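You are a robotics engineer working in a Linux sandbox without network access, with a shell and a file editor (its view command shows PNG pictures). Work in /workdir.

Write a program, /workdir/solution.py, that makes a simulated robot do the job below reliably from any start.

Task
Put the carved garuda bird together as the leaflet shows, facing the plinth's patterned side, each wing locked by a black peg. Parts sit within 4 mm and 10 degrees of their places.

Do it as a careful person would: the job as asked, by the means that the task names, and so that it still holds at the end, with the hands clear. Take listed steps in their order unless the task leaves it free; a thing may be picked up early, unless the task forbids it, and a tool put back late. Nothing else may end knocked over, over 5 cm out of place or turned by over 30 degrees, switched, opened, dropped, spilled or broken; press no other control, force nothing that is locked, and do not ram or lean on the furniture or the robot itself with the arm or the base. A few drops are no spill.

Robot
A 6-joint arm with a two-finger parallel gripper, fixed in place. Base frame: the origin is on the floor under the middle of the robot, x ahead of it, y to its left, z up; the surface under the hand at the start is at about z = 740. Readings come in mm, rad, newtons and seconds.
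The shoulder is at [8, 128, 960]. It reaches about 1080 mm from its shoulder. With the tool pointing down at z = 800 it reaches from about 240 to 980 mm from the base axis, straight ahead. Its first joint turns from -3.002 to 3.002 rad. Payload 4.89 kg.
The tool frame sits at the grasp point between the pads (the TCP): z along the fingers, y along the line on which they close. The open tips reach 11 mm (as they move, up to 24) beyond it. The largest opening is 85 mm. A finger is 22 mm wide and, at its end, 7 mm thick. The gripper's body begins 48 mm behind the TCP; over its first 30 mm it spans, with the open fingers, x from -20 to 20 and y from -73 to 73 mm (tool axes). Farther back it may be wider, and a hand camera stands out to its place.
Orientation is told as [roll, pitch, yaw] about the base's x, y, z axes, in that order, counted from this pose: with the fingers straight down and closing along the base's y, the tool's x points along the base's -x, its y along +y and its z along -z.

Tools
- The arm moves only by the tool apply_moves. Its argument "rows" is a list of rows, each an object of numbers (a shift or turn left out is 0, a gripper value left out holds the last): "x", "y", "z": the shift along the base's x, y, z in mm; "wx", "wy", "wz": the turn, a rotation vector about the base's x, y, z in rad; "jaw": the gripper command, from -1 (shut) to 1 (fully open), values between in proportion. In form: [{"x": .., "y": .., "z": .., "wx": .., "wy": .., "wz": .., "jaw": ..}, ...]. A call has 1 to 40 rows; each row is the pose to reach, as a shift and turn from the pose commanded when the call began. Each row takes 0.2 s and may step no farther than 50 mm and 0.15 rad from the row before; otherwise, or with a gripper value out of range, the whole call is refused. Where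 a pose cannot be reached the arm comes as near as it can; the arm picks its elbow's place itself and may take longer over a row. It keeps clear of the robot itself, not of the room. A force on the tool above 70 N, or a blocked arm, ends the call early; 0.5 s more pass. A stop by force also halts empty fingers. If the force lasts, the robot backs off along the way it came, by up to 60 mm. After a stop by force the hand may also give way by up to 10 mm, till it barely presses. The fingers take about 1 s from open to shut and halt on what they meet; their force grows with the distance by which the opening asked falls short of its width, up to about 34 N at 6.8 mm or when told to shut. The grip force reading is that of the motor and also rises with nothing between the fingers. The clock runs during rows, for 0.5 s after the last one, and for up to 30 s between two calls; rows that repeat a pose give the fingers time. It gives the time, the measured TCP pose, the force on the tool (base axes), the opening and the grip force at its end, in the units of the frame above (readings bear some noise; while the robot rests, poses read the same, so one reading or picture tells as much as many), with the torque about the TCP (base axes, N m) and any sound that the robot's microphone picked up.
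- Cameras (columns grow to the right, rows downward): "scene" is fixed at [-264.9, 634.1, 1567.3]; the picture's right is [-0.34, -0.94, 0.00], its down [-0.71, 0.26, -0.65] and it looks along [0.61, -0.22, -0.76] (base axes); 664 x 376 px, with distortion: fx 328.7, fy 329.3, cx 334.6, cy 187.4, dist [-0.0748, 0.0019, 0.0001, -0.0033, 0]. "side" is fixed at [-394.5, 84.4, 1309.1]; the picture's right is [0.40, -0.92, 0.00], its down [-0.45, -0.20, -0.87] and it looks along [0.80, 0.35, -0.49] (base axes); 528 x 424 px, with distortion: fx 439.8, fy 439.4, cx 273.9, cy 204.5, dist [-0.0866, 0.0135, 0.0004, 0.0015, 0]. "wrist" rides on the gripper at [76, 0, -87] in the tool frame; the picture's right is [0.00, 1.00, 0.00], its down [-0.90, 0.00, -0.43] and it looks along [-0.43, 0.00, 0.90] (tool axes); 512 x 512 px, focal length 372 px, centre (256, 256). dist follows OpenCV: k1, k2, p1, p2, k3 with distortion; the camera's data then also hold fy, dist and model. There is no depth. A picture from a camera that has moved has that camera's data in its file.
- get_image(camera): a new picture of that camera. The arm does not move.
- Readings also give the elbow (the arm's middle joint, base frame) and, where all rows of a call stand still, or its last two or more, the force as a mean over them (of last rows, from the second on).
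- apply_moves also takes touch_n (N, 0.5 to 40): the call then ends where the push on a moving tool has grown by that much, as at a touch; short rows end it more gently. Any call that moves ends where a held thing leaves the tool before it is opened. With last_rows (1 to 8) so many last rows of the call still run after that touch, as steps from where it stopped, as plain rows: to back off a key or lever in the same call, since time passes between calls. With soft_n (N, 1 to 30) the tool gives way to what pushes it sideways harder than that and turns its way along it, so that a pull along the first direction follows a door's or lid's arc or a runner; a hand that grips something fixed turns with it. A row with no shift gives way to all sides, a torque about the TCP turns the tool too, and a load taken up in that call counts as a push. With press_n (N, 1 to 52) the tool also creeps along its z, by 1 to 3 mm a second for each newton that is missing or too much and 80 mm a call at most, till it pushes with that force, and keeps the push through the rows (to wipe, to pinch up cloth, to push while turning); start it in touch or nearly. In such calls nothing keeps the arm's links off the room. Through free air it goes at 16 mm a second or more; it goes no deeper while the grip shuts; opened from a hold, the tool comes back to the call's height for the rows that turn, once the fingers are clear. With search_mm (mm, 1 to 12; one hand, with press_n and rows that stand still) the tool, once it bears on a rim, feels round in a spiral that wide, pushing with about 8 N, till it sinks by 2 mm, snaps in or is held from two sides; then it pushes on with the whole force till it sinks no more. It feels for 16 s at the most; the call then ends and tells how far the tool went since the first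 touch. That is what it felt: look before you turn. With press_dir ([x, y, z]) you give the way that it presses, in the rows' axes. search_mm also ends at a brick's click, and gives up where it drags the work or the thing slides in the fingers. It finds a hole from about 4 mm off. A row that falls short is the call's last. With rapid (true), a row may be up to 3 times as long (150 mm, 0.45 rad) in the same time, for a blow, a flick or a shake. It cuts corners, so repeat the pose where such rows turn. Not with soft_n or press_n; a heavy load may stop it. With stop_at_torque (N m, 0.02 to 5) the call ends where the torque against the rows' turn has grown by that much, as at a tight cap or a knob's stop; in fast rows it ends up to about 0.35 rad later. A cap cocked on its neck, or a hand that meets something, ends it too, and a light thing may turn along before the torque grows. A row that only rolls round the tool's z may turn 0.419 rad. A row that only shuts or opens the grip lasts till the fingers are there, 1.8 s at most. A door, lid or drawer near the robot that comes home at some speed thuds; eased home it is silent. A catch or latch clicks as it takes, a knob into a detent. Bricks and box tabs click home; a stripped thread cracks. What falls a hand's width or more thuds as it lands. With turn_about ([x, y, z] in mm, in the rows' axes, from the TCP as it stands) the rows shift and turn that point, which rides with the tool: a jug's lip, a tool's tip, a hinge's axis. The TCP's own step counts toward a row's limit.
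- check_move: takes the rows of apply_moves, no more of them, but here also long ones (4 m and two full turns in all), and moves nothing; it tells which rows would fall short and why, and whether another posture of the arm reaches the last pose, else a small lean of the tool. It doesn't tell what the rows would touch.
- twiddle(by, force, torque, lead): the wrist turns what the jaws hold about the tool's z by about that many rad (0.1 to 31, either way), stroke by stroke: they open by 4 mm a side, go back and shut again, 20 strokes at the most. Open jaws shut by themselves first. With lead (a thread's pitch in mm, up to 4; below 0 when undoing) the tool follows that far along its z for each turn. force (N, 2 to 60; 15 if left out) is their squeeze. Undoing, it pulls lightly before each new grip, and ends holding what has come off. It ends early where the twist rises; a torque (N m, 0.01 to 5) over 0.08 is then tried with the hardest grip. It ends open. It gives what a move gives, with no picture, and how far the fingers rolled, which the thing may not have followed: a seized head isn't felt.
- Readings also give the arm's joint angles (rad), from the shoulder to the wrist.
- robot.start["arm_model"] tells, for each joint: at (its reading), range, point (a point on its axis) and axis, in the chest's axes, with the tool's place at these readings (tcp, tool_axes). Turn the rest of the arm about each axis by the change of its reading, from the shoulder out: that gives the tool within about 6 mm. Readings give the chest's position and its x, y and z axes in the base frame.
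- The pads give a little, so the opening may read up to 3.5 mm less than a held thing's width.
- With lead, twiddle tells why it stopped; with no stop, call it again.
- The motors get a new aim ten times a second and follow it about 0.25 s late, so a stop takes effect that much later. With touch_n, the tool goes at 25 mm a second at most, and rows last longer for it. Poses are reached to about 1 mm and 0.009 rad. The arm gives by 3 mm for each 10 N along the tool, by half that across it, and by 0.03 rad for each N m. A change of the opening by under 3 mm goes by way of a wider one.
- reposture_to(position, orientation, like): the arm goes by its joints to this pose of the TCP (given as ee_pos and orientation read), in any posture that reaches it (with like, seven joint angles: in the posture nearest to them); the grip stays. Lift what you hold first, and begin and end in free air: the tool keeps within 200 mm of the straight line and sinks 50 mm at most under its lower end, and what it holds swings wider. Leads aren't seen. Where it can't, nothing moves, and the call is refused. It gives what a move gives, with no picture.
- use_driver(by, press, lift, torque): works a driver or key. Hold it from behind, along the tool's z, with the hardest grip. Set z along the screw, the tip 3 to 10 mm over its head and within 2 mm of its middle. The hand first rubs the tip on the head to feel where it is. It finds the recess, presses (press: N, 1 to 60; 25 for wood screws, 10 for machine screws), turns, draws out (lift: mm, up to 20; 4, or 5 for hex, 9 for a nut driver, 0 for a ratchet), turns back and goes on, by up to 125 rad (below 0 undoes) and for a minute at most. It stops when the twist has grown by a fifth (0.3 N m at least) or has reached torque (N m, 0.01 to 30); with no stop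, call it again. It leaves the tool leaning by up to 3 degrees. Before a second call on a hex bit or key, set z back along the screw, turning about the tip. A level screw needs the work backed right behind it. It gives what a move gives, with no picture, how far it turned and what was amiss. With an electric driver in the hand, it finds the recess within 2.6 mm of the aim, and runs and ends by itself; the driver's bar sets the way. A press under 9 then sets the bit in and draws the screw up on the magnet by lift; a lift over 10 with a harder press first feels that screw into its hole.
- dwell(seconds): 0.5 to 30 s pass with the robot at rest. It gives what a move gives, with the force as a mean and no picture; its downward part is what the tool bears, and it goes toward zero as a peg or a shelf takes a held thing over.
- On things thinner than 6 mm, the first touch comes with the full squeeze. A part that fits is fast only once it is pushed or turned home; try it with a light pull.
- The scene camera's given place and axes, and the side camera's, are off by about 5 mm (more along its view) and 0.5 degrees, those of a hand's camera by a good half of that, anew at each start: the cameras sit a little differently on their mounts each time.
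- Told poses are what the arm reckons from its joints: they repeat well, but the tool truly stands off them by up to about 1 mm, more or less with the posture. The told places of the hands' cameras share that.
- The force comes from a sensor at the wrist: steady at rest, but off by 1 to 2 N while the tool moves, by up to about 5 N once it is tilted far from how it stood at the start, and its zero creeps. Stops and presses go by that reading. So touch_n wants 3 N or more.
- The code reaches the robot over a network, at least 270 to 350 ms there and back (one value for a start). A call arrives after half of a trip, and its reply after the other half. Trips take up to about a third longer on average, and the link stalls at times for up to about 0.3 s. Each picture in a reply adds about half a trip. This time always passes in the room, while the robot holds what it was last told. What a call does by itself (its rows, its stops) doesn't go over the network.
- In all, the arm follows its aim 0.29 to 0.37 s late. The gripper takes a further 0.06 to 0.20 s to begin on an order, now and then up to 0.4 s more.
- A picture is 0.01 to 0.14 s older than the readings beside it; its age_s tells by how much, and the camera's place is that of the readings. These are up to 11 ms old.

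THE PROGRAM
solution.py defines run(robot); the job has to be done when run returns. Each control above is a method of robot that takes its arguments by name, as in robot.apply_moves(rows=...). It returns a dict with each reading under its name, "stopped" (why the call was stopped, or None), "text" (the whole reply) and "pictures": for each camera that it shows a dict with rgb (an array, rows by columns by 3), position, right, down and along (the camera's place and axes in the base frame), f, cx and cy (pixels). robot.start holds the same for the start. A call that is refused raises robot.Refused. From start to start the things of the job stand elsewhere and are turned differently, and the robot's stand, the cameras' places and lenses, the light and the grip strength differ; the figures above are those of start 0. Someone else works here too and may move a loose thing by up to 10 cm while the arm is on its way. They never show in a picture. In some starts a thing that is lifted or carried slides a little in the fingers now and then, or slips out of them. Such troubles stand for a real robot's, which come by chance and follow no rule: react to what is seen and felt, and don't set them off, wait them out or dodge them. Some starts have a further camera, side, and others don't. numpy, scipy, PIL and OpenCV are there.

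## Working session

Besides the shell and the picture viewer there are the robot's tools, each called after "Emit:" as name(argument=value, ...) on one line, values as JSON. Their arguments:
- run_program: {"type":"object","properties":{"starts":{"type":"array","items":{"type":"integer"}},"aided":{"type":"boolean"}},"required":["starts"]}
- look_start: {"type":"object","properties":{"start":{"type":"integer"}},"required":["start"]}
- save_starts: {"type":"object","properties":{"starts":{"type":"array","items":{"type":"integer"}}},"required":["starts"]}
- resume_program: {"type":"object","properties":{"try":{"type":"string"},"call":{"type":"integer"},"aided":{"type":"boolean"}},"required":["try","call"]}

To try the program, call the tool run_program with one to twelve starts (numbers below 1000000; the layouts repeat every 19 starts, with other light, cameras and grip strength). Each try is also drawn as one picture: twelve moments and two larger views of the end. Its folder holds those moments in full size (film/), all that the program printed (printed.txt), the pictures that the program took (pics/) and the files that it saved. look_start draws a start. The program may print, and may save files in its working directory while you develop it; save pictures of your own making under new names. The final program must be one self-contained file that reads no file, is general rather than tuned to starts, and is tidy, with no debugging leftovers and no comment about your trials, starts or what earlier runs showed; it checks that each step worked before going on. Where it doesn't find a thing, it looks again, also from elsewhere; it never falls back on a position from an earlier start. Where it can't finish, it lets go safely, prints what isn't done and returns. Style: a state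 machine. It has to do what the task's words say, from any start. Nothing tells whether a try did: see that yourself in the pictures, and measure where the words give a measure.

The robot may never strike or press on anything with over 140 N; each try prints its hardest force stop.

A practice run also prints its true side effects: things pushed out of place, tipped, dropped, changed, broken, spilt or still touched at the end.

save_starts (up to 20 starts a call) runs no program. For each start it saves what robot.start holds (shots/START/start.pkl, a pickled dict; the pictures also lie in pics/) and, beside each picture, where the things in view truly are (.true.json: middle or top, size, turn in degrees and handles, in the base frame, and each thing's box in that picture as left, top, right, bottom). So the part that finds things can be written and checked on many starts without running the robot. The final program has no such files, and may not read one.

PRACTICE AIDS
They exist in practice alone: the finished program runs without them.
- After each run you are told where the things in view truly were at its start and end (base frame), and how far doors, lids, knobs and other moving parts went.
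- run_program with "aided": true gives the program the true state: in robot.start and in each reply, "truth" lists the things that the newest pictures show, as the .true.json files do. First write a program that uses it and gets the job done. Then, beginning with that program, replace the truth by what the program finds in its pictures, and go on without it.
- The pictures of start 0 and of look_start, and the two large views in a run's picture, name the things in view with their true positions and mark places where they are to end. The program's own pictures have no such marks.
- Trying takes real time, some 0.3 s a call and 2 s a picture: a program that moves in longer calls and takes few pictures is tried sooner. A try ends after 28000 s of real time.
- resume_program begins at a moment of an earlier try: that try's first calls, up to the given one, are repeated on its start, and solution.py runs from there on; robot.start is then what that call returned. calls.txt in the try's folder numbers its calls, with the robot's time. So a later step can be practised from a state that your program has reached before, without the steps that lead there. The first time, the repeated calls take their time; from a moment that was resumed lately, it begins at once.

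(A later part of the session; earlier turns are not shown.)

```bash
cd /workdir && cat src/e_pictures.py src/f_finding.py
```

```text
# ----------------------------------------------------------------------------
# Pictures, and what they should show.
# ----------------------------------------------------------------------------

# Each paint runs along a line in the plane of log(red / green) and log(blue / green).
PAINTS = np.array([[(-0.15, 0.14), (-0.28, 0.26)], [(0.14, -0.26), (0.27, -0.47)],
                   [(0.29, -0.20), (0.40, -0.38)], [(0.43, -0.21), (0.64, -0.54)],
                   [(0.50, -0.02), (1.10, -0.13)], [(0.20, -0.63), (0.40, -1.30)],
                   [(0.00, 0.01), (0.07, -0.08)]])
TABLE_HUE = np.array([-0.17, 0.17])
HUE_STEP = 0.012


def ramp(values, zero, one):
    return np.clip((values - zero) / (one - zero), 0, 1)


def hues_of(rgb):
    logs = np.log(cv2.GaussianBlur(rgb.astype(np.float32), (0, 0), 0.7) + 4)
    return logs[..., ::2] - logs[..., 1:2]


def colour_cast(rgb):
    """How far the camera shifts hues, judged by the blue table."""
    hues = hues_of(rgb)
    blue = hues[(hues[..., 1] - hues[..., 0] > 0.15) & (rgb[..., 1] > 50)]
    return np.median(blue, axis=0) - TABLE_HUE if len(blue) > 2000 else np.zeros(2)


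@functools.cache
def paint_table():
    """For a grid of hues, how likely each paint is."""
    steps = (np.arange(256) - 127.5) * HUE_STEP
    hues = np.stack(np.meshgrid(steps, steps, indexing='ij'), -1)[:, :, None] - PAINTS[:, 0]
    spans = PAINTS[:, 1] - PAINTS[:, 0]
    along = np.clip((hues * spans).sum(-1) / (spans ** 2).sum(-1), 0, 1)
    squares = ((hues - along[..., None] * spans) ** 2).sum(-1)
    weights = (1 + squares / 0.12 ** 2) ** -3.0
    return (weights / weights.sum(-1, keepdims=True)).astype(np.float32)


def colour_maps(rgb, cast):
    """For each pixel, from 0 to 255, how well it suits each colour of the shapes."""
    hues = hues_of(rgb) - cast
    index = np.clip(hues / HUE_STEP + 128, 0, 255).astype(int)
    *paints, grey = np.moveaxis(paint_table()[index[..., 0], index[..., 1]], -1, 0)
    light = cv2.GaussianBlur(rgb[..., 0].astype(np.float32), (0, 0), 0.7)
    around = cv2.morphologyEx(light, cv2.MORPH_CLOSE, np.ones((45, 45), np.uint8))
    # Red and black take on some of the hue of wood nearby; in full light, wood is nearly white.
    paints[RED] = paints[RED] + paints[RUSSET] * ramp(hues[..., 0], 0.5, 0.72)
    warmth = hues[..., 0] - hues[..., 1]
    tinted = paints[WOOD] * ramp(warmth, 0.62, 0.42) * ramp(light / (around + 1), 0.5, 0.35)
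    paints[WOOD] = paints[WOOD] - tinted + grey * ramp(light, 210, 235) * ramp(warmth, 0.03, 0.12)
    grey = grey + tinted
    white, other = grey * ramp(light, 80, 120), 0.7 * (1 - paints[BLUE])
    maps = [*paints, grey * ramp(light, 130, 80), white,
            ramp(light / (around + 1), 0.8, 0.55) * (1 - paints[BLUE]),
            paints[BROWN] + paints[WOOD] + paints[GOLD],
            other + 0.3 * white, other, np.ones_like(light)]
    return (np.stack(maps, -1) * 255).astype(np.uint8).reshape(-1, len(maps))


class View:
    """A picture by the hand's camera, with the pose that it was taken from."""

    def __init__(self, picture, opening, mount, cast):
        self.rgb = picture['rgb']
        self.height, self.width = self.rgb.shape[:2]
        self.focal, self.middle = picture['f'], np.array([picture['cx'], picture['cy']]) - 0.5
        axes = Rotation.from_matrix(np.c_[picture['right'], picture['down'], picture['along']])
        self.tool = pose(axes.as_matrix(), picture['position']) @ inverse(CAMERA_MOUNT)
        self.hand = hand_at(self.tool, opening)
        self.pose = self.tool @ mount
        self.maps = colour_maps(self.rgb, cast)

    @property
    def eye(self):
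        return self.pose[:3, 3]

    def local(self, points):
        return (points - self.eye) @ self.pose[:3, :3]

    def pixels(self, local):
        return local[..., :2] / np.maximum(local[..., 2:], 1) * self.focal + self.middle

    def project(self, points):
        return self.pixels(self.local(points))

    def index(self, pixels):
        """The nearest pixels' numbers; 0, a pixel that is never used, if out of the picture."""
        column, row = np.moveaxis((pixels + 0.5).astype(np.int32), -1, 0)
        inside = (column > 0) & (column < self.width) & (row > 0) & (row < self.height)
        return (row * self.width + column) * inside

    def suits(self, index, colours):
        return self.maps.take(index * self.maps.shape[1] + colours) * np.float32(1 / 255)

    def sample(self, pixels):
        return cv2.remap(self.rgb, pixels.astype(np.float32), None, cv2.INTER_CUBIC,
                         borderMode=cv2.BORDER_REPLICATE).astype(np.float32)


class Canvas:
    """What a view shows if some things are where they are thought to be."""

    NEAREST = 5.0

    def __init__(self, view, things):
        self.view = view
        self.depth = np.full((view.height, view.width), 1e4, np.float32)
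        self.colour = np.full(self.depth.shape, ROOM, np.uint8)
        self.draw(view.hand)
        self.depth = cv2.erode(self.depth, np.ones((5, 5), np.uint8))
        self.depth[0, 0] = -1e4
        self.colour[self.depth < 1e4] = HAND
        for thing in things:
            self.draw(thing)

    def plus(self, thing):
        canvas = copy.copy(self)
        canvas.depth, canvas.colour = self.depth.copy(), self.colour.copy()
        canvas.draw(thing)
        return canvas

    def draw(self, thing):
        view = self.view
        frame = inverse(view.pose) @ thing.pose
        eye = inverse(frame)[:3, 3]
        for piece in thing.shape.pieces:
            rows, columns = self.covered(apply(frame, piece.ends))
            planes = piece.planes[piece.front(eye)]
            if len(rows) and len(planes):
                slopes = -planes[:, :3] @ frame[:3, :3].T / (planes @ np.r_[eye, 1])[:, None]
                rays = (np.array([columns, rows]) - view.middle[:, None]) / view.focal
                nearness = (slopes[:, :2] @ rays + slopes[:, 2:]).min(0)
                depth = 1 / np.maximum(nearness, 1 / apply(frame, piece.vertices)[:, 2].max())
                seen = depth < self.depth[rows, columns]
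                self.depth[rows[seen], columns[seen]] = depth[seen]
                self.colour[rows[seen], columns[seen]] = piece.colour

    def covered(self, ends):
        """The rows and columns of the pixels within a convex piece, given its edges."""
        ahead = ends[..., 2] > self.NEAREST
        a, b = np.moveaxis(ends[ahead[:, 0] != ahead[:, 1]], 1, 0)
        cuts = a + (b - a) * (self.NEAREST - a[:, 2:]) / (b - a)[:, 2:]
        corners = self.view.pixels(np.vstack([ends[ahead], cuts]))
        low = np.maximum(corners.min(0, initial=1e6), 0).astype(int)
        size = np.minimum(corners.max(0, initial=-2) + 2, self.depth.shape[::-1]).astype(int) - low
        if size.min() <= 0:
            return (), ()
        mask = np.zeros(size[::-1], np.uint8)
        cv2.fillConvexPoly(mask, cv2.convexHull(((corners - low) * 8).astype(np.int32)), 1, shift=3)
        return rows + low[1], columns + low[0]

    def surplus(self, index, colours):
        """By how much some colours suit some pixels better than those drawn there."""
        return self.view.suits(index, colours) - self.view.suits(index, self.colour.take(index))

    def shows(self, local, slack=4.0):
        """The pixel numbers of points in the camera's axes, and whether each can be seen."""
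        index = self.view.index(self.view.pixels(local))
        return index, self.depth.take(index) > local[..., 2] - slack


class Outline:
    """Points along the edges by which a thing stands out in a view."""

    def __init__(self, thing, backdrop, spacing=3.0):
        self.view = view = backdrop.view
        eye = apply(inverse(thing.pose), view.eye)
        edges = [piece.outline(eye) for piece in thing.shape.pieces]
        counts = [len(ends) for ends in edges]
        colours = np.repeat([piece.colour for piece in thing.shape.pieces], counts)
        hubs = np.repeat([piece.vertices.mean(0) for piece in thing.shape.pieces], counts, axis=0)
        ends, hubs = apply(thing.pose, np.vstack(edges)), apply(thing.pose, hubs)
        spans = np.diff(view.project(ends), axis=1)[:, 0]
        lengths = np.minimum(np.linalg.norm(spans, axis=1), view.width)
        stations = np.arange(spacing / 2, lengths.sum(), spacing)
        edge = np.searchsorted(np.cumsum(lengths), stations)
        share = ((np.cumsum(lengths)[edge] - stations) / lengths[edge])[:, None]
        points = ends[edge, 0] * share + ends[edge, 1] * (1 - share)
        local = view.local(points)
        pixels, depth = view.pixels(local), local[:, 2]
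        normals = unit(spans[edge, ::-1] * (1, -1))
        normals *= np.sign(((pixels - view.project(hubs[edge])) * normals).sum(1))[:, None]

        canvas = backdrop.plus(thing)
        inner, outer = view.index(pixels - 1.5 * normals), view.index(pixels + 2 * normals)
        inside, outside = canvas.colour.take(inner), canvas.colour.take(outer)
        behind = canvas.depth.take(outer) - depth
        slack = 1 + 4 * depth / view.focal
        keep = ((inside == colours[edge]) & (outside != HAND) & (behind > -slack)
                & ((inside != outside) | (behind > 2 * slack)))
        self.points, self.pixels, self.normals = points[keep], pixels[keep], normals[keep]
        self.inside, self.outside = inside[keep], outside[keep]

    def measure(self, reach):
        """How many pixels farther out the picture has each edge, and how sure that is."""
        view, count = self.view, len(self.points)
        if not count:
            return np.zeros(0), np.zeros(0)
        steps = np.arange(-reach - 3, reach + 3.1, 0.5)
        line = self.pixels[:, None] + self.normals[:, None] * steps[:, None]
        along = (self.normals[:, ::-1] * (1, -1))[:, None]
        shades = sum(view.sample(line + k * along) for k in (-1, 0, 1)) / 3
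        slope = np.linalg.norm(ndimage.gaussian_filter1d(shades, 1.2, axis=1, order=1), axis=2)
        index = view.index(line)
        lead = view.suits(index, self.inside[:, None]) - view.suits(index, self.outside[:, None])
        change = ramp(np.roll(lead, 5, axis=1) - np.roll(lead, -5, axis=1), 0.1, 0.8)
        change[self.inside == self.outside] = 0.3 if reach < 4 else 0.0
        peaks = (slope >= np.roll(slope, 1, axis=1)) & (slope > np.roll(slope, -1, axis=1))
        sure = peaks * change * ramp(slope, 1, 4) * (np.abs(steps) <= reach)
        best = (sure * np.sqrt(slope) * np.exp(-0.5 * (steps / reach) ** 2)).argmax(1)
        before, peak, after = (slope[np.arange(count), best + k] for k in (-1, 0, 1))
        fine = 0.25 * (before - after) / np.minimum(before - 2 * peak + after, -1e-6)
        return steps[best] + np.clip(fine, -0.5, 0.5), sure[np.arange(count), best]

    def rates(self, pivot):
        """Pixels that each edge moves outward for a shift, and for a turn about the pivot."""
        local = self.view.local(self.points)
        inward = (self.normals * local[:, :2]).sum(1) / local[:, 2]
        rate = np.c_[self.normals, -inward] * self.view.focal / local[:, 2:]
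        rate = rate @ self.view.pose[:3, :3].T
        return np.c_[rate, np.cross(self.points - pivot, rate)]


# ----------------------------------------------------------------------------
# Finding things: a coarse search by colours, then a close fit to edges.
# ----------------------------------------------------------------------------

LEAST_LIKENESS = 0.55


class Guess:
    """A thing's expected pose, and how far it may be off in the axes of some frame."""

    def __init__(self, thing, mm=10.0, degrees=20.0, frame=None):
        self.thing = thing
        self.frame = shift(*thing.centre) if frame is None else frame
        self.spread = np.r_[np.broadcast_to(mm, 3), np.broadcast_to(degrees, 3) * DEG]
        self.axes = np.kron(np.eye(2), self.frame[:3, :3])

    def moved(self, change):
        motion = shift(*change[:3]) @ turn(change[3:])
        return self.thing.at(self.frame @ motion @ inverse(self.frame) @ self.thing.pose)


def standing(thing, mm=10.0, degrees=20.0):
    """The guess that a thing stands upright, on the table or in its holder."""
    frame = upright(thing.centre, yaw_of(thing.pose)) @ shift(*-thing.shape.centre)
    frame[2, 3] = TABLE_Z + HEIGHT_IN_HOLDER.get(thing.kind, 0)
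    return Guess(thing.at(frame), (mm, mm, 0.1), (0.05, 0.05, degrees), frame)


def evidence(outline, reach):
    """An outline's offsets and weights. Its errors go together, so a long one counts no more."""
    offsets, sure = outline.measure(reach)
    return offsets, sure * 25 / (25 + sure.sum())


def robust_step(rates, offsets, sure, scale, change, spread):
    """The step that brings edges onto the picture's, heeding neither strays nor wild moves."""
    step = np.zeros(len(change))
    for _ in range(5):
        weights = sure / (1 + ((offsets - rates @ step) / scale) ** 2)
        matrix = rates.T @ (rates * weights[:, None]) + np.diag(spread ** -2.0)
        step = np.linalg.solve(matrix, rates.T @ (weights * offsets) - change / spread ** 2)
    return step


def fit(guess, backdrops, reaches=(7, 5, 3, 2)):
    """The thing, moved from the guess till its outline lies on the pictures' edges."""
    change = np.zeros(6)
    for reach in reaches:
        outlines = [Outline(guess.moved(change), backdrop) for backdrop in backdrops]
        pivot = apply(guess.frame, change[:3])
        rates = np.vstack([outline.rates(pivot) for outline in outlines]) @ guess.axes
        offsets, sure = np.hstack([evidence(outline, reach) for outline in outlines])
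        change += robust_step(rates, offsets, sure, reach / 3, change, guess.spread)
    return guess.moved(change)


def likeness(thing, backdrops):
    """From 0 to 1, how well the pictures show both the thing's colours and its edges."""
    points, normals, colours, _ = thing.shape.skin(1500)
    points, normals = apply(thing.pose, points), normals @ thing.pose[:3, :3].T
    suits, found = [], []
    for backdrop in backdrops:
        view = backdrop.view
        index, seen = backdrop.plus(thing).shows(view.local(points), 2.0)
        seen &= (unit(view.eye - points) * normals).sum(1) > 0.3
        suits.extend(view.suits(index, colours)[seen])
        outline = Outline(thing, backdrop)
        offsets, sure = outline.measure(3)
        found.extend((sure / (1 + (offsets / 2) ** 2))[outline.inside != outline.outside])
    return np.sqrt(sum(suits) / (len(suits) + 5) * sum(found) / (len(found) + 3))


def best_fit(guesses, backdrops, enough=1.0):
    """The best of the fits from some guesses and its likeness, or the first that is good enough."""
    best, most = None, -1.0
    for guess in guesses:
        thing = fit(guess, backdrops)
        merit = likeness(thing, backdrops)
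        if merit > most:
            best, most = thing, merit
        if most > enough:
            break
    return best, most


def gains(shape, rotations, centres, backdrops, count):
    """For many poses of a shape: the area, in square mm, that it explains in the pictures."""
    points, normals, colours, area = shape.skin(count)
    points, normals = (points - shape.centre).astype(np.float32), normals.astype(np.float32)
    total = np.zeros(len(centres))
    for backdrop in backdrops:
        view = backdrop.view
        turns = (np.swapaxes(rotations, 1, 2) @ view.pose[:3, :3]).astype(np.float32)
        middles = view.local(centres).astype(np.float32)
        index, seen = backdrop.shows(points @ turns + middles[:, None])
        facing = np.maximum(-np.einsum('nij,nj->ni', turns, unit(middles)) @ normals.T, 0)
        total += (backdrop.surplus(index, colours) * seen * facing).sum(1)
    return total * area


def likely_spots(shape, backdrops, spots, count):
    """The few of these spots where the pictures show most of a shape's colours unexplained."""
    colours = shape.skin(1500)[2]
    total, seen_in = np.zeros(len(spots)), np.full(len(spots), 0.7)
    for backdrop in backdrops:
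        view = backdrop.view
        index, seen = backdrop.shows(view.local(spots))
        if not seen.any():
            continue
        size = int(0.8 * shape.radius * view.focal / np.median(view.local(spots[seen])[:, 2]))
        for colour in set(colours) - {HOLE, PATTERN, WHITE}:
            spare = ramp(backdrop.surplus(np.arange(len(view.maps)), colour), 0.4, 0.9)
            spare = cv2.blur(cv2.blur(spare.reshape(view.height, -1), (size, size)), (size, size))
            total += np.sqrt(np.mean(colours == colour) * np.abs(spare.take(index))) * seen
        seen_in += seen
    merit, chosen = total / seen_in, []
    while len(chosen) < count and merit.max() > 0.03:
        chosen.append(spots[merit.argmax()])
        merit[np.linalg.norm((spots - chosen[-1])[:, :2], axis=1) < 0.8 * shape.radius] = 0
    return chosen


@functools.cache
def trial_rotations(level):
    """Rotations spread over all ways to lie, or over all ways to stand level."""
    ups = [EZ] if level else [up for up in itertools.product((-1, 0, 1), repeat=3) if any(up)]
    return np.array([(turn(yaw * DEG * EZ) @ turn(turn_onto(unit(up), EZ)))[:3, :3]
                     for up in ups for yaw in range(0, 360, 15)])


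def climb(kind, rotations, centres, backdrops, sizes, count):
    """Better many poses at once by ever smaller random steps; gives them best first."""
    shape, random, tries = SHAPES[kind], np.random.default_rng(0), 16
    free = np.array([1, 1, 0, 0, 0, 1]) if kind in FURNITURE else np.ones(6)
    for size in sizes:
        steps = random.normal(size=(len(centres), tries, 6)) * size * free
        steps *= random.random(steps.shape) < 0.6
        steps[:, 0] = 0
        steps = steps.reshape(-1, 6)
        rotations = Rotation.from_rotvec(steps[:, 3:]).as_matrix() @ np.repeat(rotations, tries, 0)
        centres = np.repeat(centres, tries, 0) + steps[:, :3] * shape.radius / 2
        lowest = (rotations[:, 2] @ (shape.vertices - shape.centre).T).min(1)
        centres[:, 2] = np.maximum(centres[:, 2], TABLE_Z - 1 - lowest)
        merit = gains(shape, rotations, centres, backdrops, count)
        best = merit.reshape(-1, tries).argmax(1) + np.arange(0, len(merit), tries)
        best = best[np.argsort(-merit[best])]
        rotations, centres = rotations[best], centres[best]
    return rotations, centres


def rough_poses(kind, backdrops, spot):
    """A few things of a kind near a spot, in the poses that suit the pictures' colours best."""
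    shape = SHAPES[kind]
    rotations = trial_rotations(kind in FURNITURE)
    centres = np.tile(spot, (len(rotations), 1))
    best = np.argsort(-gains(shape, rotations, centres, backdrops, 150))[:48]
    rotations, centres = climb(kind, rotations[best], centres[best], backdrops, [0.25] * 5, 150)
    rotations, centres = climb(kind, rotations[:12], centres[:12], backdrops,
                               np.geomspace(0.2, 0.02, 12), 400)
    return [Thing(kind, pose(rotation, centre) @ shift(*-shape.centre))
            for rotation, centre in zip(rotations, centres)]


def gain_of(thing, backdrops):
    return gains(thing.shape, thing.pose[None, :3, :3], thing.centre[None], backdrops, 1500)[0]


HALF_TURNS = [np.pi * axis for axis in (EX, EY, EZ)]
LOOK_ALIKE_TURNS = {'plinth': [np.pi * EZ], 'leg holder': [np.pi * EZ],
                    'wing holder': [np.pi * EZ], 'body': HALF_TURNS,
                    'leg': [angle * DEG * EZ for angle in (-25, 25)],
                    'neck': [angle * DEG * EZ for angle in (18, 36, 54, 72)],
                    'crest': [angle * DEG * EY for angle in (-80, -40, 40, 80)],
                    'head': [angle * DEG * EY for angle in (-30, 30, 180)]}


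def settle(thing, backdrops):
    """Fit a thing freely; if it then stands upright, fit it as standing."""
    if thing.kind in FURNITURE:
        return fit(standing(thing), backdrops, (12, 7, 5, 3))
    thing = fit(Guess(thing), backdrops)
    guess = standing(thing)
    if tilt_of(thing.pose) < 6 * DEG and length(guess.thing.centre - thing.centre) < 2.5:
        thing = fit(guess, backdrops, (3, 2))
    return thing


def best_look_alike(thing, backdrops):
    """Of a pose and those that are easily taken for it, the one that fits best."""
    turns = [np.zeros(3), *LOOK_ALIKE_TURNS.get(thing.kind, ())]
    fits = [settle(thing.at(thing.pose @ turn(vector, thing.shape.centre)), backdrops)
            for vector in turns]
    return max(fits, key=lambda other: likeness(other, backdrops))


def showing(backdrops, point, count=4):
    """The backdrops whose views have a point nearest to their middles."""
    inside = [backdrop for backdrop in backdrops if backdrop.view.index(backdrop.view.project(point))]
    return sorted(inside, key=lambda backdrop: -unit(backdrop.view.local(point))[2])[:count]


def search(kind, backdrops, places, hints=()):
    """The thing of a kind, over one of these places or like one of the hints, that explains most."""
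    shape = SHAPES[kind]
    heights = [shape.centre[2]] if kind in FURNITURE else np.arange(5, 30 + shape.radius, 10)
    spots = likely_spots(shape, backdrops, np.vstack([places + z * EZ for z in heights]), 4)
    rough = []
    for thing in [*hints, *[rough_poses(kind, showing(backdrops, spot), spot)[0] for spot in spots]]:
        near = showing(backdrops, thing.centre)
        rough.append((gain_of(thing, near) / (len(near) + 0.5), thing, near))
    best, most = None, 0.04 * shape.radius ** 2 * LEAST_LIKENESS ** 3
    for gain, thing, near in sorted(rough, key=lambda entry: -entry[0]):
        if gain > most:
            thing = best_look_alike(thing, near)
            merit = likeness(thing, near)
            if merit > (0.4 if kind in FURNITURE else LEAST_LIKENESS) and gain * merit ** 3 > most:
                best, most = thing, gain * merit ** 3
    return best
```

```bash
cd /workdir && cat src/g_space.py src/d_kinematics.py; cat dev/trace.py dev/build.sh dev/lg dev/sm
```

```text
# ----------------------------------------------------------------------------
# Free space, and ways through it.
# ----------------------------------------------------------------------------

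CARRY_HEIGHT = TABLE_Z + 110


def line(start, end, step):
    """Poses from just after the start to the end, near enough to each other to be rows."""
    count = max(length((end - start)[:3, 3]) / step, length(turn_between(start, end)) / 0.14)
    count = int(np.ceil(count - 1e-6))
    return [blend(start, end, k / count) for k in range(1, count + 1)]


def sweep(start, end, straightness, step):
    """Poses that turn as the joints would turn, on a more or less straight way."""
    first, last = joints_for(start), joints_for(end)
    if first is None or last is None:
        return None
    count = int(max(length((end - start)[:3, 3]) / step, np.abs(last - first).max() / 0.12)) + 1
    poses = [start]
    for share in np.arange(1, count + 1) / count:
        frame = arm_frames(first + share * (last - first))[3]
        frame[:3, 3] += straightness * (blend(start, end, share) - frame)[:3, 3]
        poses += line(poses[-1], frame, step)
    return poses[1:]


def raised(frame, height):
    return shift(z=max(0.0, height - frame[2, 3])) @ frame


def ascent(start, height, step):
    """Poses from a start up to a height, out from the base where the joints need that."""
    outward = unit((start[:3, 3] - BASE) * (1, 1, 0))
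    poses, aside = [start], 0
    for frame in line(start, raised(start, height), step):
        aside += next((more for more in range(0, 50, 10)
                       if joints_for(shift(*outward * (aside + more - 10)) @ frame) is not None), 0)
        poses += line(poses[-1], shift(*outward * aside) @ frame, step)
    return poses


class Space:
    """The room that some things on the table leave to the arm."""

    def __init__(self, table, things, floor=TABLE_Z + 20):
        self.floor = floor
        nothing = np.zeros((0, 3))
        self.fine = np.vstack([nothing, *[t.cloud for t in things if t.kind != 'leaflet']])
        self.coarse = np.vstack([STAND.cloud, *[t.cloud for t in things if t.kind == 'leaflet']])
        self.boards = [t for t in things if t.kind in FURNITURE]
        self.sparse = np.vstack([self.fine[::12], self.coarse[::3]])
        # Walls may stand anywhere beyond the table and the robot's own place.
        room = np.vstack([table.vertices, ring(480, 0, *BASE[:2])])[:, :2]
        self.walls = ConvexHull(room).equations

    def to_walls(self, points):
        return -(points[:, :2] @ self.walls[:, :2].T + self.walls[:, 2]).max()

    def reaches(self, tool, margin=15.0):
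        """Whether the arm gets to a pose, clear of the room, the things and itself."""
        joints = joints_for(tool)
        if joints is None:
            return False
        links = arm_links(joints)
        wrist = links[4:].reshape(-1, 3)
        hand = hand_at(tool, WIDE_OPEN).vertices
        return margin < min(self.to_walls(wrist) - 45, wrist[:, 2].min() - TABLE_Z - 45,
                            distance_to_lines(hand, links[:3]) - 65,
                            distance_to_lines(wrist, links[:3]) - 110,
                            distance_to_lines(hand, links[3:4]) - 45,
                            distance_to_lines(self.sparse, links[3:]) - 45)

    def clearance(self, thing, within=25.0):
        corners = thing.vertices
        return min(thing.distance(self.fine, within), thing.distance(self.coarse, within + 10) - 10,
                   *[board.distance(corners, within) for board in self.boards])

    def passes(self, poses, load, margin, height=TABLE_Z):
        """Whether the things that ride on the tool stay clear all along some poses."""
        for tool in poses:
            for thing in load:
                thing = thing.at(tool @ thing.pose)
                if thing.vertices[:, 2].min() < height or self.clearance(thing, margin) < margin - 1e-6:
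                    return False
        return all(self.reaches(tool, 5.0) for tool in poses)

    def in_the_open(self, tool, load):
        """A pose, backed along the fingers if that brings it out from under something."""
        for distance in range(0, 181, 20):
            backed = tool @ shift(z=-distance)
            if distance and not self.passes([backed], load, 1.0):
                break
            if self.passes([shift(z=up) @ backed for up in (10, 25, 45, 70, 100)], load, 1.0):
                return backed
        return tool

    def ways(self, start, end, load, step):
        """Clear ways from one pose to another, up, across and down, the straightest first."""
        out, into = self.in_the_open(start, load), self.in_the_open(end, load)
        floor = max(self.floor, CARRY_HEIGHT * (length((into - out)[:2, 3]) > 150))
        for straightness in (1.0, 0.5, 0.0):
            for height in np.arange(min(out[2, 3], into[2, 3]), TABLE_Z + 480, 20):
                up, down = ascent(out, height, step), ascent(into, height, step)[::-1]
                across = sweep(up[-1], down[0], straightness, step)
                if across and self.passes([up[-1], *across], load, 18.0, floor):
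                    up, down = line(start, out, step) + up[1:], down[1:] + line(into, end, step)
                    if self.passes(up + down, load, 1.0):
                        yield up + across + down
                    break


def vantage(target, distance, azimuth, elevation):
    """The tool's pose from which the camera looks at a point, with the fingers above it."""
    along = heading(azimuth) * np.cos(elevation) - EZ * np.sin(elevation)
    right = heading(azimuth + np.pi / 2)
    camera = pose(np.c_[right, np.cross(along, right), along], target - along * distance)
    return camera @ inverse(CAMERA_MOUNT)


def effort(start, end):
    """Roughly how long it takes to go between two poses that are both in reach."""
    first, last = joints_for(start), joints_for(end)
    return 0.0 if first is None else np.abs(last - first) @ (2, 2, 1, 0.5, 1, 1)


# ----------------------------------------------------------------------------
# The robot's own build.
# ----------------------------------------------------------------------------

BASE = np.array([60.0, 0.0, 960.0])
UPPER_ARM, FOREARM, WRIST_SIDE, WRIST_DROP, TOOL_LENGTH = 425.0, 392.0, 134.0, 100.0, 242.0
JOINT_LOW = np.array([-2.9, -1.6, 0.25, -1.1, 0.35, -3.02])
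JOINT_HIGH = np.array([2.9, 1.9, 2.72, 4.7, 2.8, 3.02])
# By the first joint's angle: how far the upper arm can lean back before it meets the stand.
LEAST_LIFT = ((0, 0.5, 0.75, 1.0, 1.5, 2.0, 2.9), (-0.7, -0.5, -0.31, -0.24, -0.16, 0.03, 0.5))
FLANGE = pose([[-1, 0, 0], [0, 0, 1], [0, 1, 0]], (0, TOOL_LENGTH, 0))
DOWN = pose(np.diag([-1.0, 1.0, -1.0]))
CAMERA_MOUNT = shift(76.25, 0, -86.85) @ turn(-0.445 * EY) @ turn(90 * DEG * EZ)
WIDE_OPEN = 85
STAND = Thing('stand', np.eye(4), Shape([box(HAND, (-250, 150), (-100, 100), (810, 862))]))


def finger_tip(opening):
    """How far the finger tips reach beyond the TCP."""
    return np.sqrt(57.15 ** 2 - (opening / 2 - 4.9) ** 2) - 32.5


@functools.cache
def hand_shape(opening):
    """The gripper and its camera in the tool's frame."""
    pad, tip = opening / 2, finger_tip(opening)
    links = [(22, [(pad, tip), (pad + 7, tip), (pad + 7, tip - 38), (pad, tip - 38)]),
             (15, [(pad + 6, tip - 5), (pad + 11, tip - 5), (pad + 13, tip - 11),
                   (pad + 13, tip - 44), (pad + 6, tip - 44)]),
             (27, [(pad + 3, tip - 41), (pad + 29, tip - 44), (pad + 32, tip - 50), (pad + 3, tip - 54)]),
             (39, [(pad + 2, tip - 52), (pad + 13, tip - 50), (20, -80), (7, -77)]),
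             (27, [(pad + 31, tip - 47), (pad + 19, tip - 52), (30, -83),
                   (61 + pad / 5, -58 - pad * 0.68)])]
    fingers = [prism(HAND, width, side) for width, outline in links
               for side in (outline, mirrored(outline))]
    housing = apply(CAMERA_MOUNT, np.vstack([rectangle(44, 44, -2), rectangle(44, 44, -36)]))
    return Shape([*fingers, block(HAND, (40, 76, -50), (40, 76, -78)),
                  turned(HAND, (40, -72), (46, -150), (46, -230)),
                  box(HAND, (-60, 0), (-20, 20), (-190, -100)),
                  Solid(np.vstack([housing, rectangle(10, 24, -145, 35)]), HAND)])


def hand_at(tool, opening):
    return Thing('hand', tool, hand_shape(round(opening)))


def arm_frames(joints):
    """The frames at the elbow, at the forearm's end, in the wrist and at the TCP."""
    elbow = shift(*BASE) @ turn(joints[0] * EZ) @ turn(joints[1] * EY) @ shift(z=UPPER_ARM)
    forearm = elbow @ turn(joints[2] * EY) @ shift(z=FOREARM) @ turn(-joints[3] * EY)
    wrist = forearm @ shift(WRIST_DROP, WRIST_SIDE) @ turn(-joints[4] * EX)
    return elbow, forearm, wrist, wrist @ turn(joints[5] * EY) @ FLANGE


def joints_for(tool):
    """The joint angles, elbow up, that reach a pose of the tool; None if there are none."""
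    wrist = tool[:3, 3] - TOOL_LENGTH * tool[:3, 2] - BASE
    radius = length(wrist[:2])
    if radius < WRIST_SIDE + 50:
        return None
    pan = np.arctan2(wrist[1], wrist[0]) - np.arcsin(WRIST_SIDE / radius)
    back = turn(-pan * EZ)
    wrist, axis = apply(back, wrist), apply(back, tool[:3, 2])
    bend, pitch = np.arccos(np.clip(axis[1], -1, 1)), np.arctan2(-axis[0], -axis[2])
    x, z = wrist[0] - WRIST_DROP * np.cos(pitch), wrist[2] + WRIST_DROP * np.sin(pitch)
    cosine = (x * x + z * z - UPPER_ARM ** 2 - FOREARM ** 2) / (2 * UPPER_ARM * FOREARM)
    if abs(cosine) > 1:
        return None
    elbow = np.arccos(cosine)
    lift = np.arctan2(x, z) - np.arctan2(FOREARM * np.sin(elbow), UPPER_ARM + FOREARM * cosine)
    if lift < np.interp(pan, *LEAST_LIFT):
        return None
    rest = turn(bend * EX) @ turn(-pitch * EY) @ back @ tool @ inverse(FLANGE)
    joints = np.array([pan, lift, elbow, lift + elbow - pitch, bend,
                       np.arctan2(rest[0, 2], rest[0, 0])])
    return joints if ((joints > JOINT_LOW) & (joints < JOINT_HIGH)).all() else None


def arm_links(joints):
    """The middle lines of the shoulder and upper arm, the forearm, and the wrist's links."""
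    elbow, forearm, wrist, _ = arm_frames(joints)
    shoulder = apply(elbow, [(0, 0, -UPPER_ARM), (0, 150, -UPPER_ARM), (0, 138, 0)])
    return np.array([(BASE - 100 * EZ, BASE), shoulder[:2], shoulder[1:],
                     (elbow[:3, 3], forearm[:3, 3]),
                     apply(forearm, [(0, -20, 0), (0, WRIST_SIDE, 0)]),
                     apply(forearm, [(-25, WRIST_SIDE, 0), (WRIST_DROP, WRIST_SIDE, 0)]),
                     apply(wrist, [(0, -25, 0), (0, 30, 0)])])


def distance_to_lines(points, lines):
    """The least distance between some points and some straight pieces of line."""
    least = np.inf
    for start, end in lines:
        span, offsets = end - start, points - start
        shares = np.clip(offsets @ span / (span @ span), 0, 1)
        least = ((offsets - shares[:, None] * span) ** 2).sum(1).min(initial=least)
    return np.sqrt(least)


# ---- development trace ----
import sys, time, pickle, os, io, traceback, resource
np.set_printoptions(precision=2, suppress=True, linewidth=200)
cv2.setNumThreads(1)
exec(open('/workdir/dev/tools.py').read())
class Tap:
    def __init__(s, robot): s.r = robot; s.start = robot.start; s.Refused = robot.Refused; s.n = 0; s.truth = robot.start.get('truth'); s.clock = 0; s.pics = 0
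    def __getattr__(s, name):
        def call(**kw):
            t = time.time()
            try: o = getattr(s.r, name)(**kw)
            except s.Refused as e:
                s.n += 1; print(f'    #{s.n} {name} REFUSED {e}'); raise
            s.n += 1; s.truth = o.get('truth') or s.truth; s.clock = o.get('clock', s.clock)
            if name == 'apply_moves':
                r = kw['rows'][-1]
                print(f"    #{s.n} move {len(kw['rows'])} {np.round([r[k] for k in 'xyz'],1)} j{r.get('jaw',9):.1f} t{kw.get('touch_n')} -> {o['ee_pos']} F{o['force']} w{o['width']} {o['stopped'] or ''}", *[f'{k}:{v}' for k, v in o.items() if k not in s.start and 'joints allow' not in k and k != 'mean force'])
            elif name == 'get_image':
                s.pic = o['pictures'][kw['camera']]
            elif name == 'check_move':
                if 'would fall short' in o: 
                    import re; r = kw['rows'][int(re.search(r'row (\d+)', o['text'])[1]) - 1]; A = JOB.arm.aim
                    T = pose(turn([r['wx'], r['wy'], r['wz']])[:3, :3] @ A[:3, :3], A[:3, 3] + [r[k] for k in 'xyz'])
                    print(f'    #{s.n} check q', np.round(joints_for(T), 3).tolist(), o['text'][:200])
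            else: print(f'    #{s.n} {name}', o['text'][:200].replace('\n', ' '))
            return o
        return call
def truth_near(kind, p):
    c = [t for t in (TAP.truth or []) if NAMES.get(t['name']) == kind]
    return min(c, key=lambda t: length(np.array(t['centre']) - p)) if c else None
def vs(thing):
    c = apply(thing.pose, TC[thing.kind]); t = truth_near(thing.kind, c)
    return show(thing) + (f" | err {np.round(c - t['centre'], 1)} tyaw {t['yaw']:.0f} ttilt {t['tilt']}" if t else '')
def wrap_fn(owner, name, after):
    f = owner[name] if isinstance(owner, dict) else getattr(owner, name)
    def g(*a, **k):
        t = time.process_time(); o = f(*a, **k); after(o, time.process_time() - t, *a, **k); return o
    if isinstance(owner, dict): owner[name] = g
    else: setattr(owner, name, g)
def on_look(v, dt, arm, *a, **k):
    v.n = TAP.n; os.makedirs('v', exist_ok=True)
    p = dict(TAP.pic); p['rgb'] = cv2.imencode('.png', p['rgb'], [cv2.IMWRITE_PNG_COMPRESSION, 1])[1]
    dump(dict(pic=p, opening=arm.opening, mount=arm.mount, cast=np.median(arm.casts, axis=0), truth=TAP.truth, job=JOB), f'v/{TAP.n:04d}.pkl')
    print(f'    #{TAP.n} look eye {np.round(v.eye)}')
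def on_like(o, dt, thing, B):
    if sys._getframe(2).f_code.co_name in ('<lambda>', 'best_fit'): return
    print(f'      like {o:.2f} [{sys._getframe(2).f_code.co_name}] {vs(thing)}')
def on_best(o, dt, G, *a, **k):
    print(f'      best {o[1]:.2f} [{sys._getframe(2).f_code.co_name} {len(G)}] {vs(o[0])}')
wrap_fn(globals(), 'best_fit', on_best)
def on_sight(o, dt, job, *a, **k):
    o = job.misfit(); pl = job.plan.place; H = job.arm.tool @ job.arm.held.pose; G = nearest_same(pl.kind, job.plan.goal, H)
    g0 = inverse(job.plan.grasp.frame); h = job.arm.held.pose
    print(f'  sight {dt:.1f}s out {o[0] - pl.depth:.1f} gap {o[0]:.1f} tipoff {apply(inverse(G) @ H, pl.tip) - pl.tip} ang {o[2] / DEG:.1f} inhand {apply(h, job.plan.grasp.point) - apply(g0, job.plan.grasp.point)} {turn_between(g0, h) / DEG}')
    for n in {'plinth', pl.parent}: print('      ', vs(job.scene.bird[n]))
def on_plans(o, dt, part, *a, **k):
    print(f'  plans {len(o)} {dt:.1f}s')
    for p in o[:1]:
        g = p.grasp; print(f'     {p.place and p.place.name} w{g.width} open {g.opening}/{p.opening} lift {g.lift} cost {g.cost:.1f} short {p.short} tcp {g.frame[:3, 3]} z {g.frame[:3, 2]} y {g.frame[:3, 1]} lean {np.arccos(-(part.pose @ g.frame)[2, 2] * .99999) / DEG:.0f}/{np.arccos(-(p.goal @ g.frame)[2, 2] * .99999) / DEG:.0f}')
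def on_seated(o, dt, lk, place, *a, **k):
    o, mer = o
    if o: m = lk.scene.misfit(place, o); print(f'  SEATED {place.name} like {mer:.2f} gap {m[0]:.2f} beside {m[1]:.2f} ang {m[2] / DEG:.1f} {vs(o)}')
wrap_fn(Arm, 'look', on_look); wrap_fn(globals(), 'likeness', on_like); wrap_fn(Job, 'sight', on_sight)
wrap_fn(Lookout, 'find_seated', on_seated)
for _n in ('fitting_plans', 'resting_plans'):
    if _n in globals(): wrap_fn(globals(), _n, on_plans)
def run(robot):
    global TAP, JOB
    out = sys.stdout; sys.stdout = open('log.txt', 'w', buffering=1)
    TAP = Tap(robot); JOB = job = Job(TAP); state = State.SURVEY; t0 = time.time()
    if RESUME:
        d = undump(RESUME, TAP); JOB = job = d['job']; state = State[d['state']]; TAP.n = d['n']
    try:
        while state is not State.DONE:
            os.makedirs('s', exist_ok=True); dump(dict(job=job, state=state.name, n=TAP.n), f's/{TAP.n:04d}_{state.name}.pkl')
            print(f'== {state.name} {job.part and job.part.kind} #{TAP.n} clock {TAP.clock} cpu {time.process_time():.0f} real {time.time() - t0:.0f}')
            if eval(STOP): break
            last, state = state, job.step(state)
            if last.name in ('SURVEY', 'SEARCH', 'CALIBRATE', 'FINISH'):
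                D = inverse(CAMERA_MOUNT) @ job.arm.mount; print('  mount', D[:3, 3], turn_between(np.eye(4), D) / DEG, 'missing', job.scene.missing(FURNITURE + PARTS))
                for t in job.scene.things(): print('   HAVE', vs(t))
    except Exception:
        traceback.print_exc(file=sys.stdout); print(traceback.format_exc().splitlines()[-1], file=out)
    msg = f'END {state.name} undone {[p.name for p in job.undone()]} clock {TAP.clock} cpu {time.process_time():.0f} real {time.time() - t0:.0f} MB {resource.getrusage(0).ru_maxrss // 1024}'
    print(msg); print(msg, file=out); sys.stdout = out
#!/bin/bash
# usage: build.sh [STOP expr] [resume pickle]
cd /workdir
cat src/*.py > solution.py
python3 - "$1" "$2" >> solution.py <<'P'
import sys
print(f'\nSTOP = {sys.argv[1] or "False"!r}\nRESUME = {sys.argv[2] and "/workdir/"+sys.argv[2]!r}')
P
cat dev/trace.py >> solution.py
python3 dev/names.py; python3 -c "import solution" && echo built
#!/bin/bash
# lg run [from] [to] [pattern]
d=$(ls -d /workdir/runs/$1* | tail -1)
awk -v a=${2:-0} -v b=${3:-99999} '{ if (match($0,/#[0-9]+/)) n=substr($0,RSTART+1,RLENGTH-1)+0; if(n>=a && n<=b) print }' $d/log.txt | grep -E "${4:-.}" | sed 's/stopped in row/row/; s/the force on the tool changed.*/TOUCH/; s/  */ /g' | cut -c1-${W:-170}
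#!/bin/bash
# summary of all starts of a run
for d in /workdir/runs/$1*; do echo "## $(basename $d): $(tail -1 $d/log.txt)"; grep -m1 missing $d/log.txt | sed 's/.*missing/  missing/' | grep -v '\[\]'
awk '{ if (match($0,/#[0-9]+/)) n=substr($0,RSTART,RLENGTH) } /^== /{ if (st=="INSERT" && c>3) print "  " n0, k, "sights", c; if (st=="PRESS" && c>0) print "  " n0, k, "press", c; st=$2;k=$3;n0=$4;c=0; if(st=="SEARCH"||st=="SET_DOWN") print "  " n0, st, k} /^  sight/{c++} /^[A-Z_]+:|Error/{print "  " n, $0}' $d/log.txt | cut -c1-110 | tr '\n' ';' | sed 's/  */ /g'; echo; done
```

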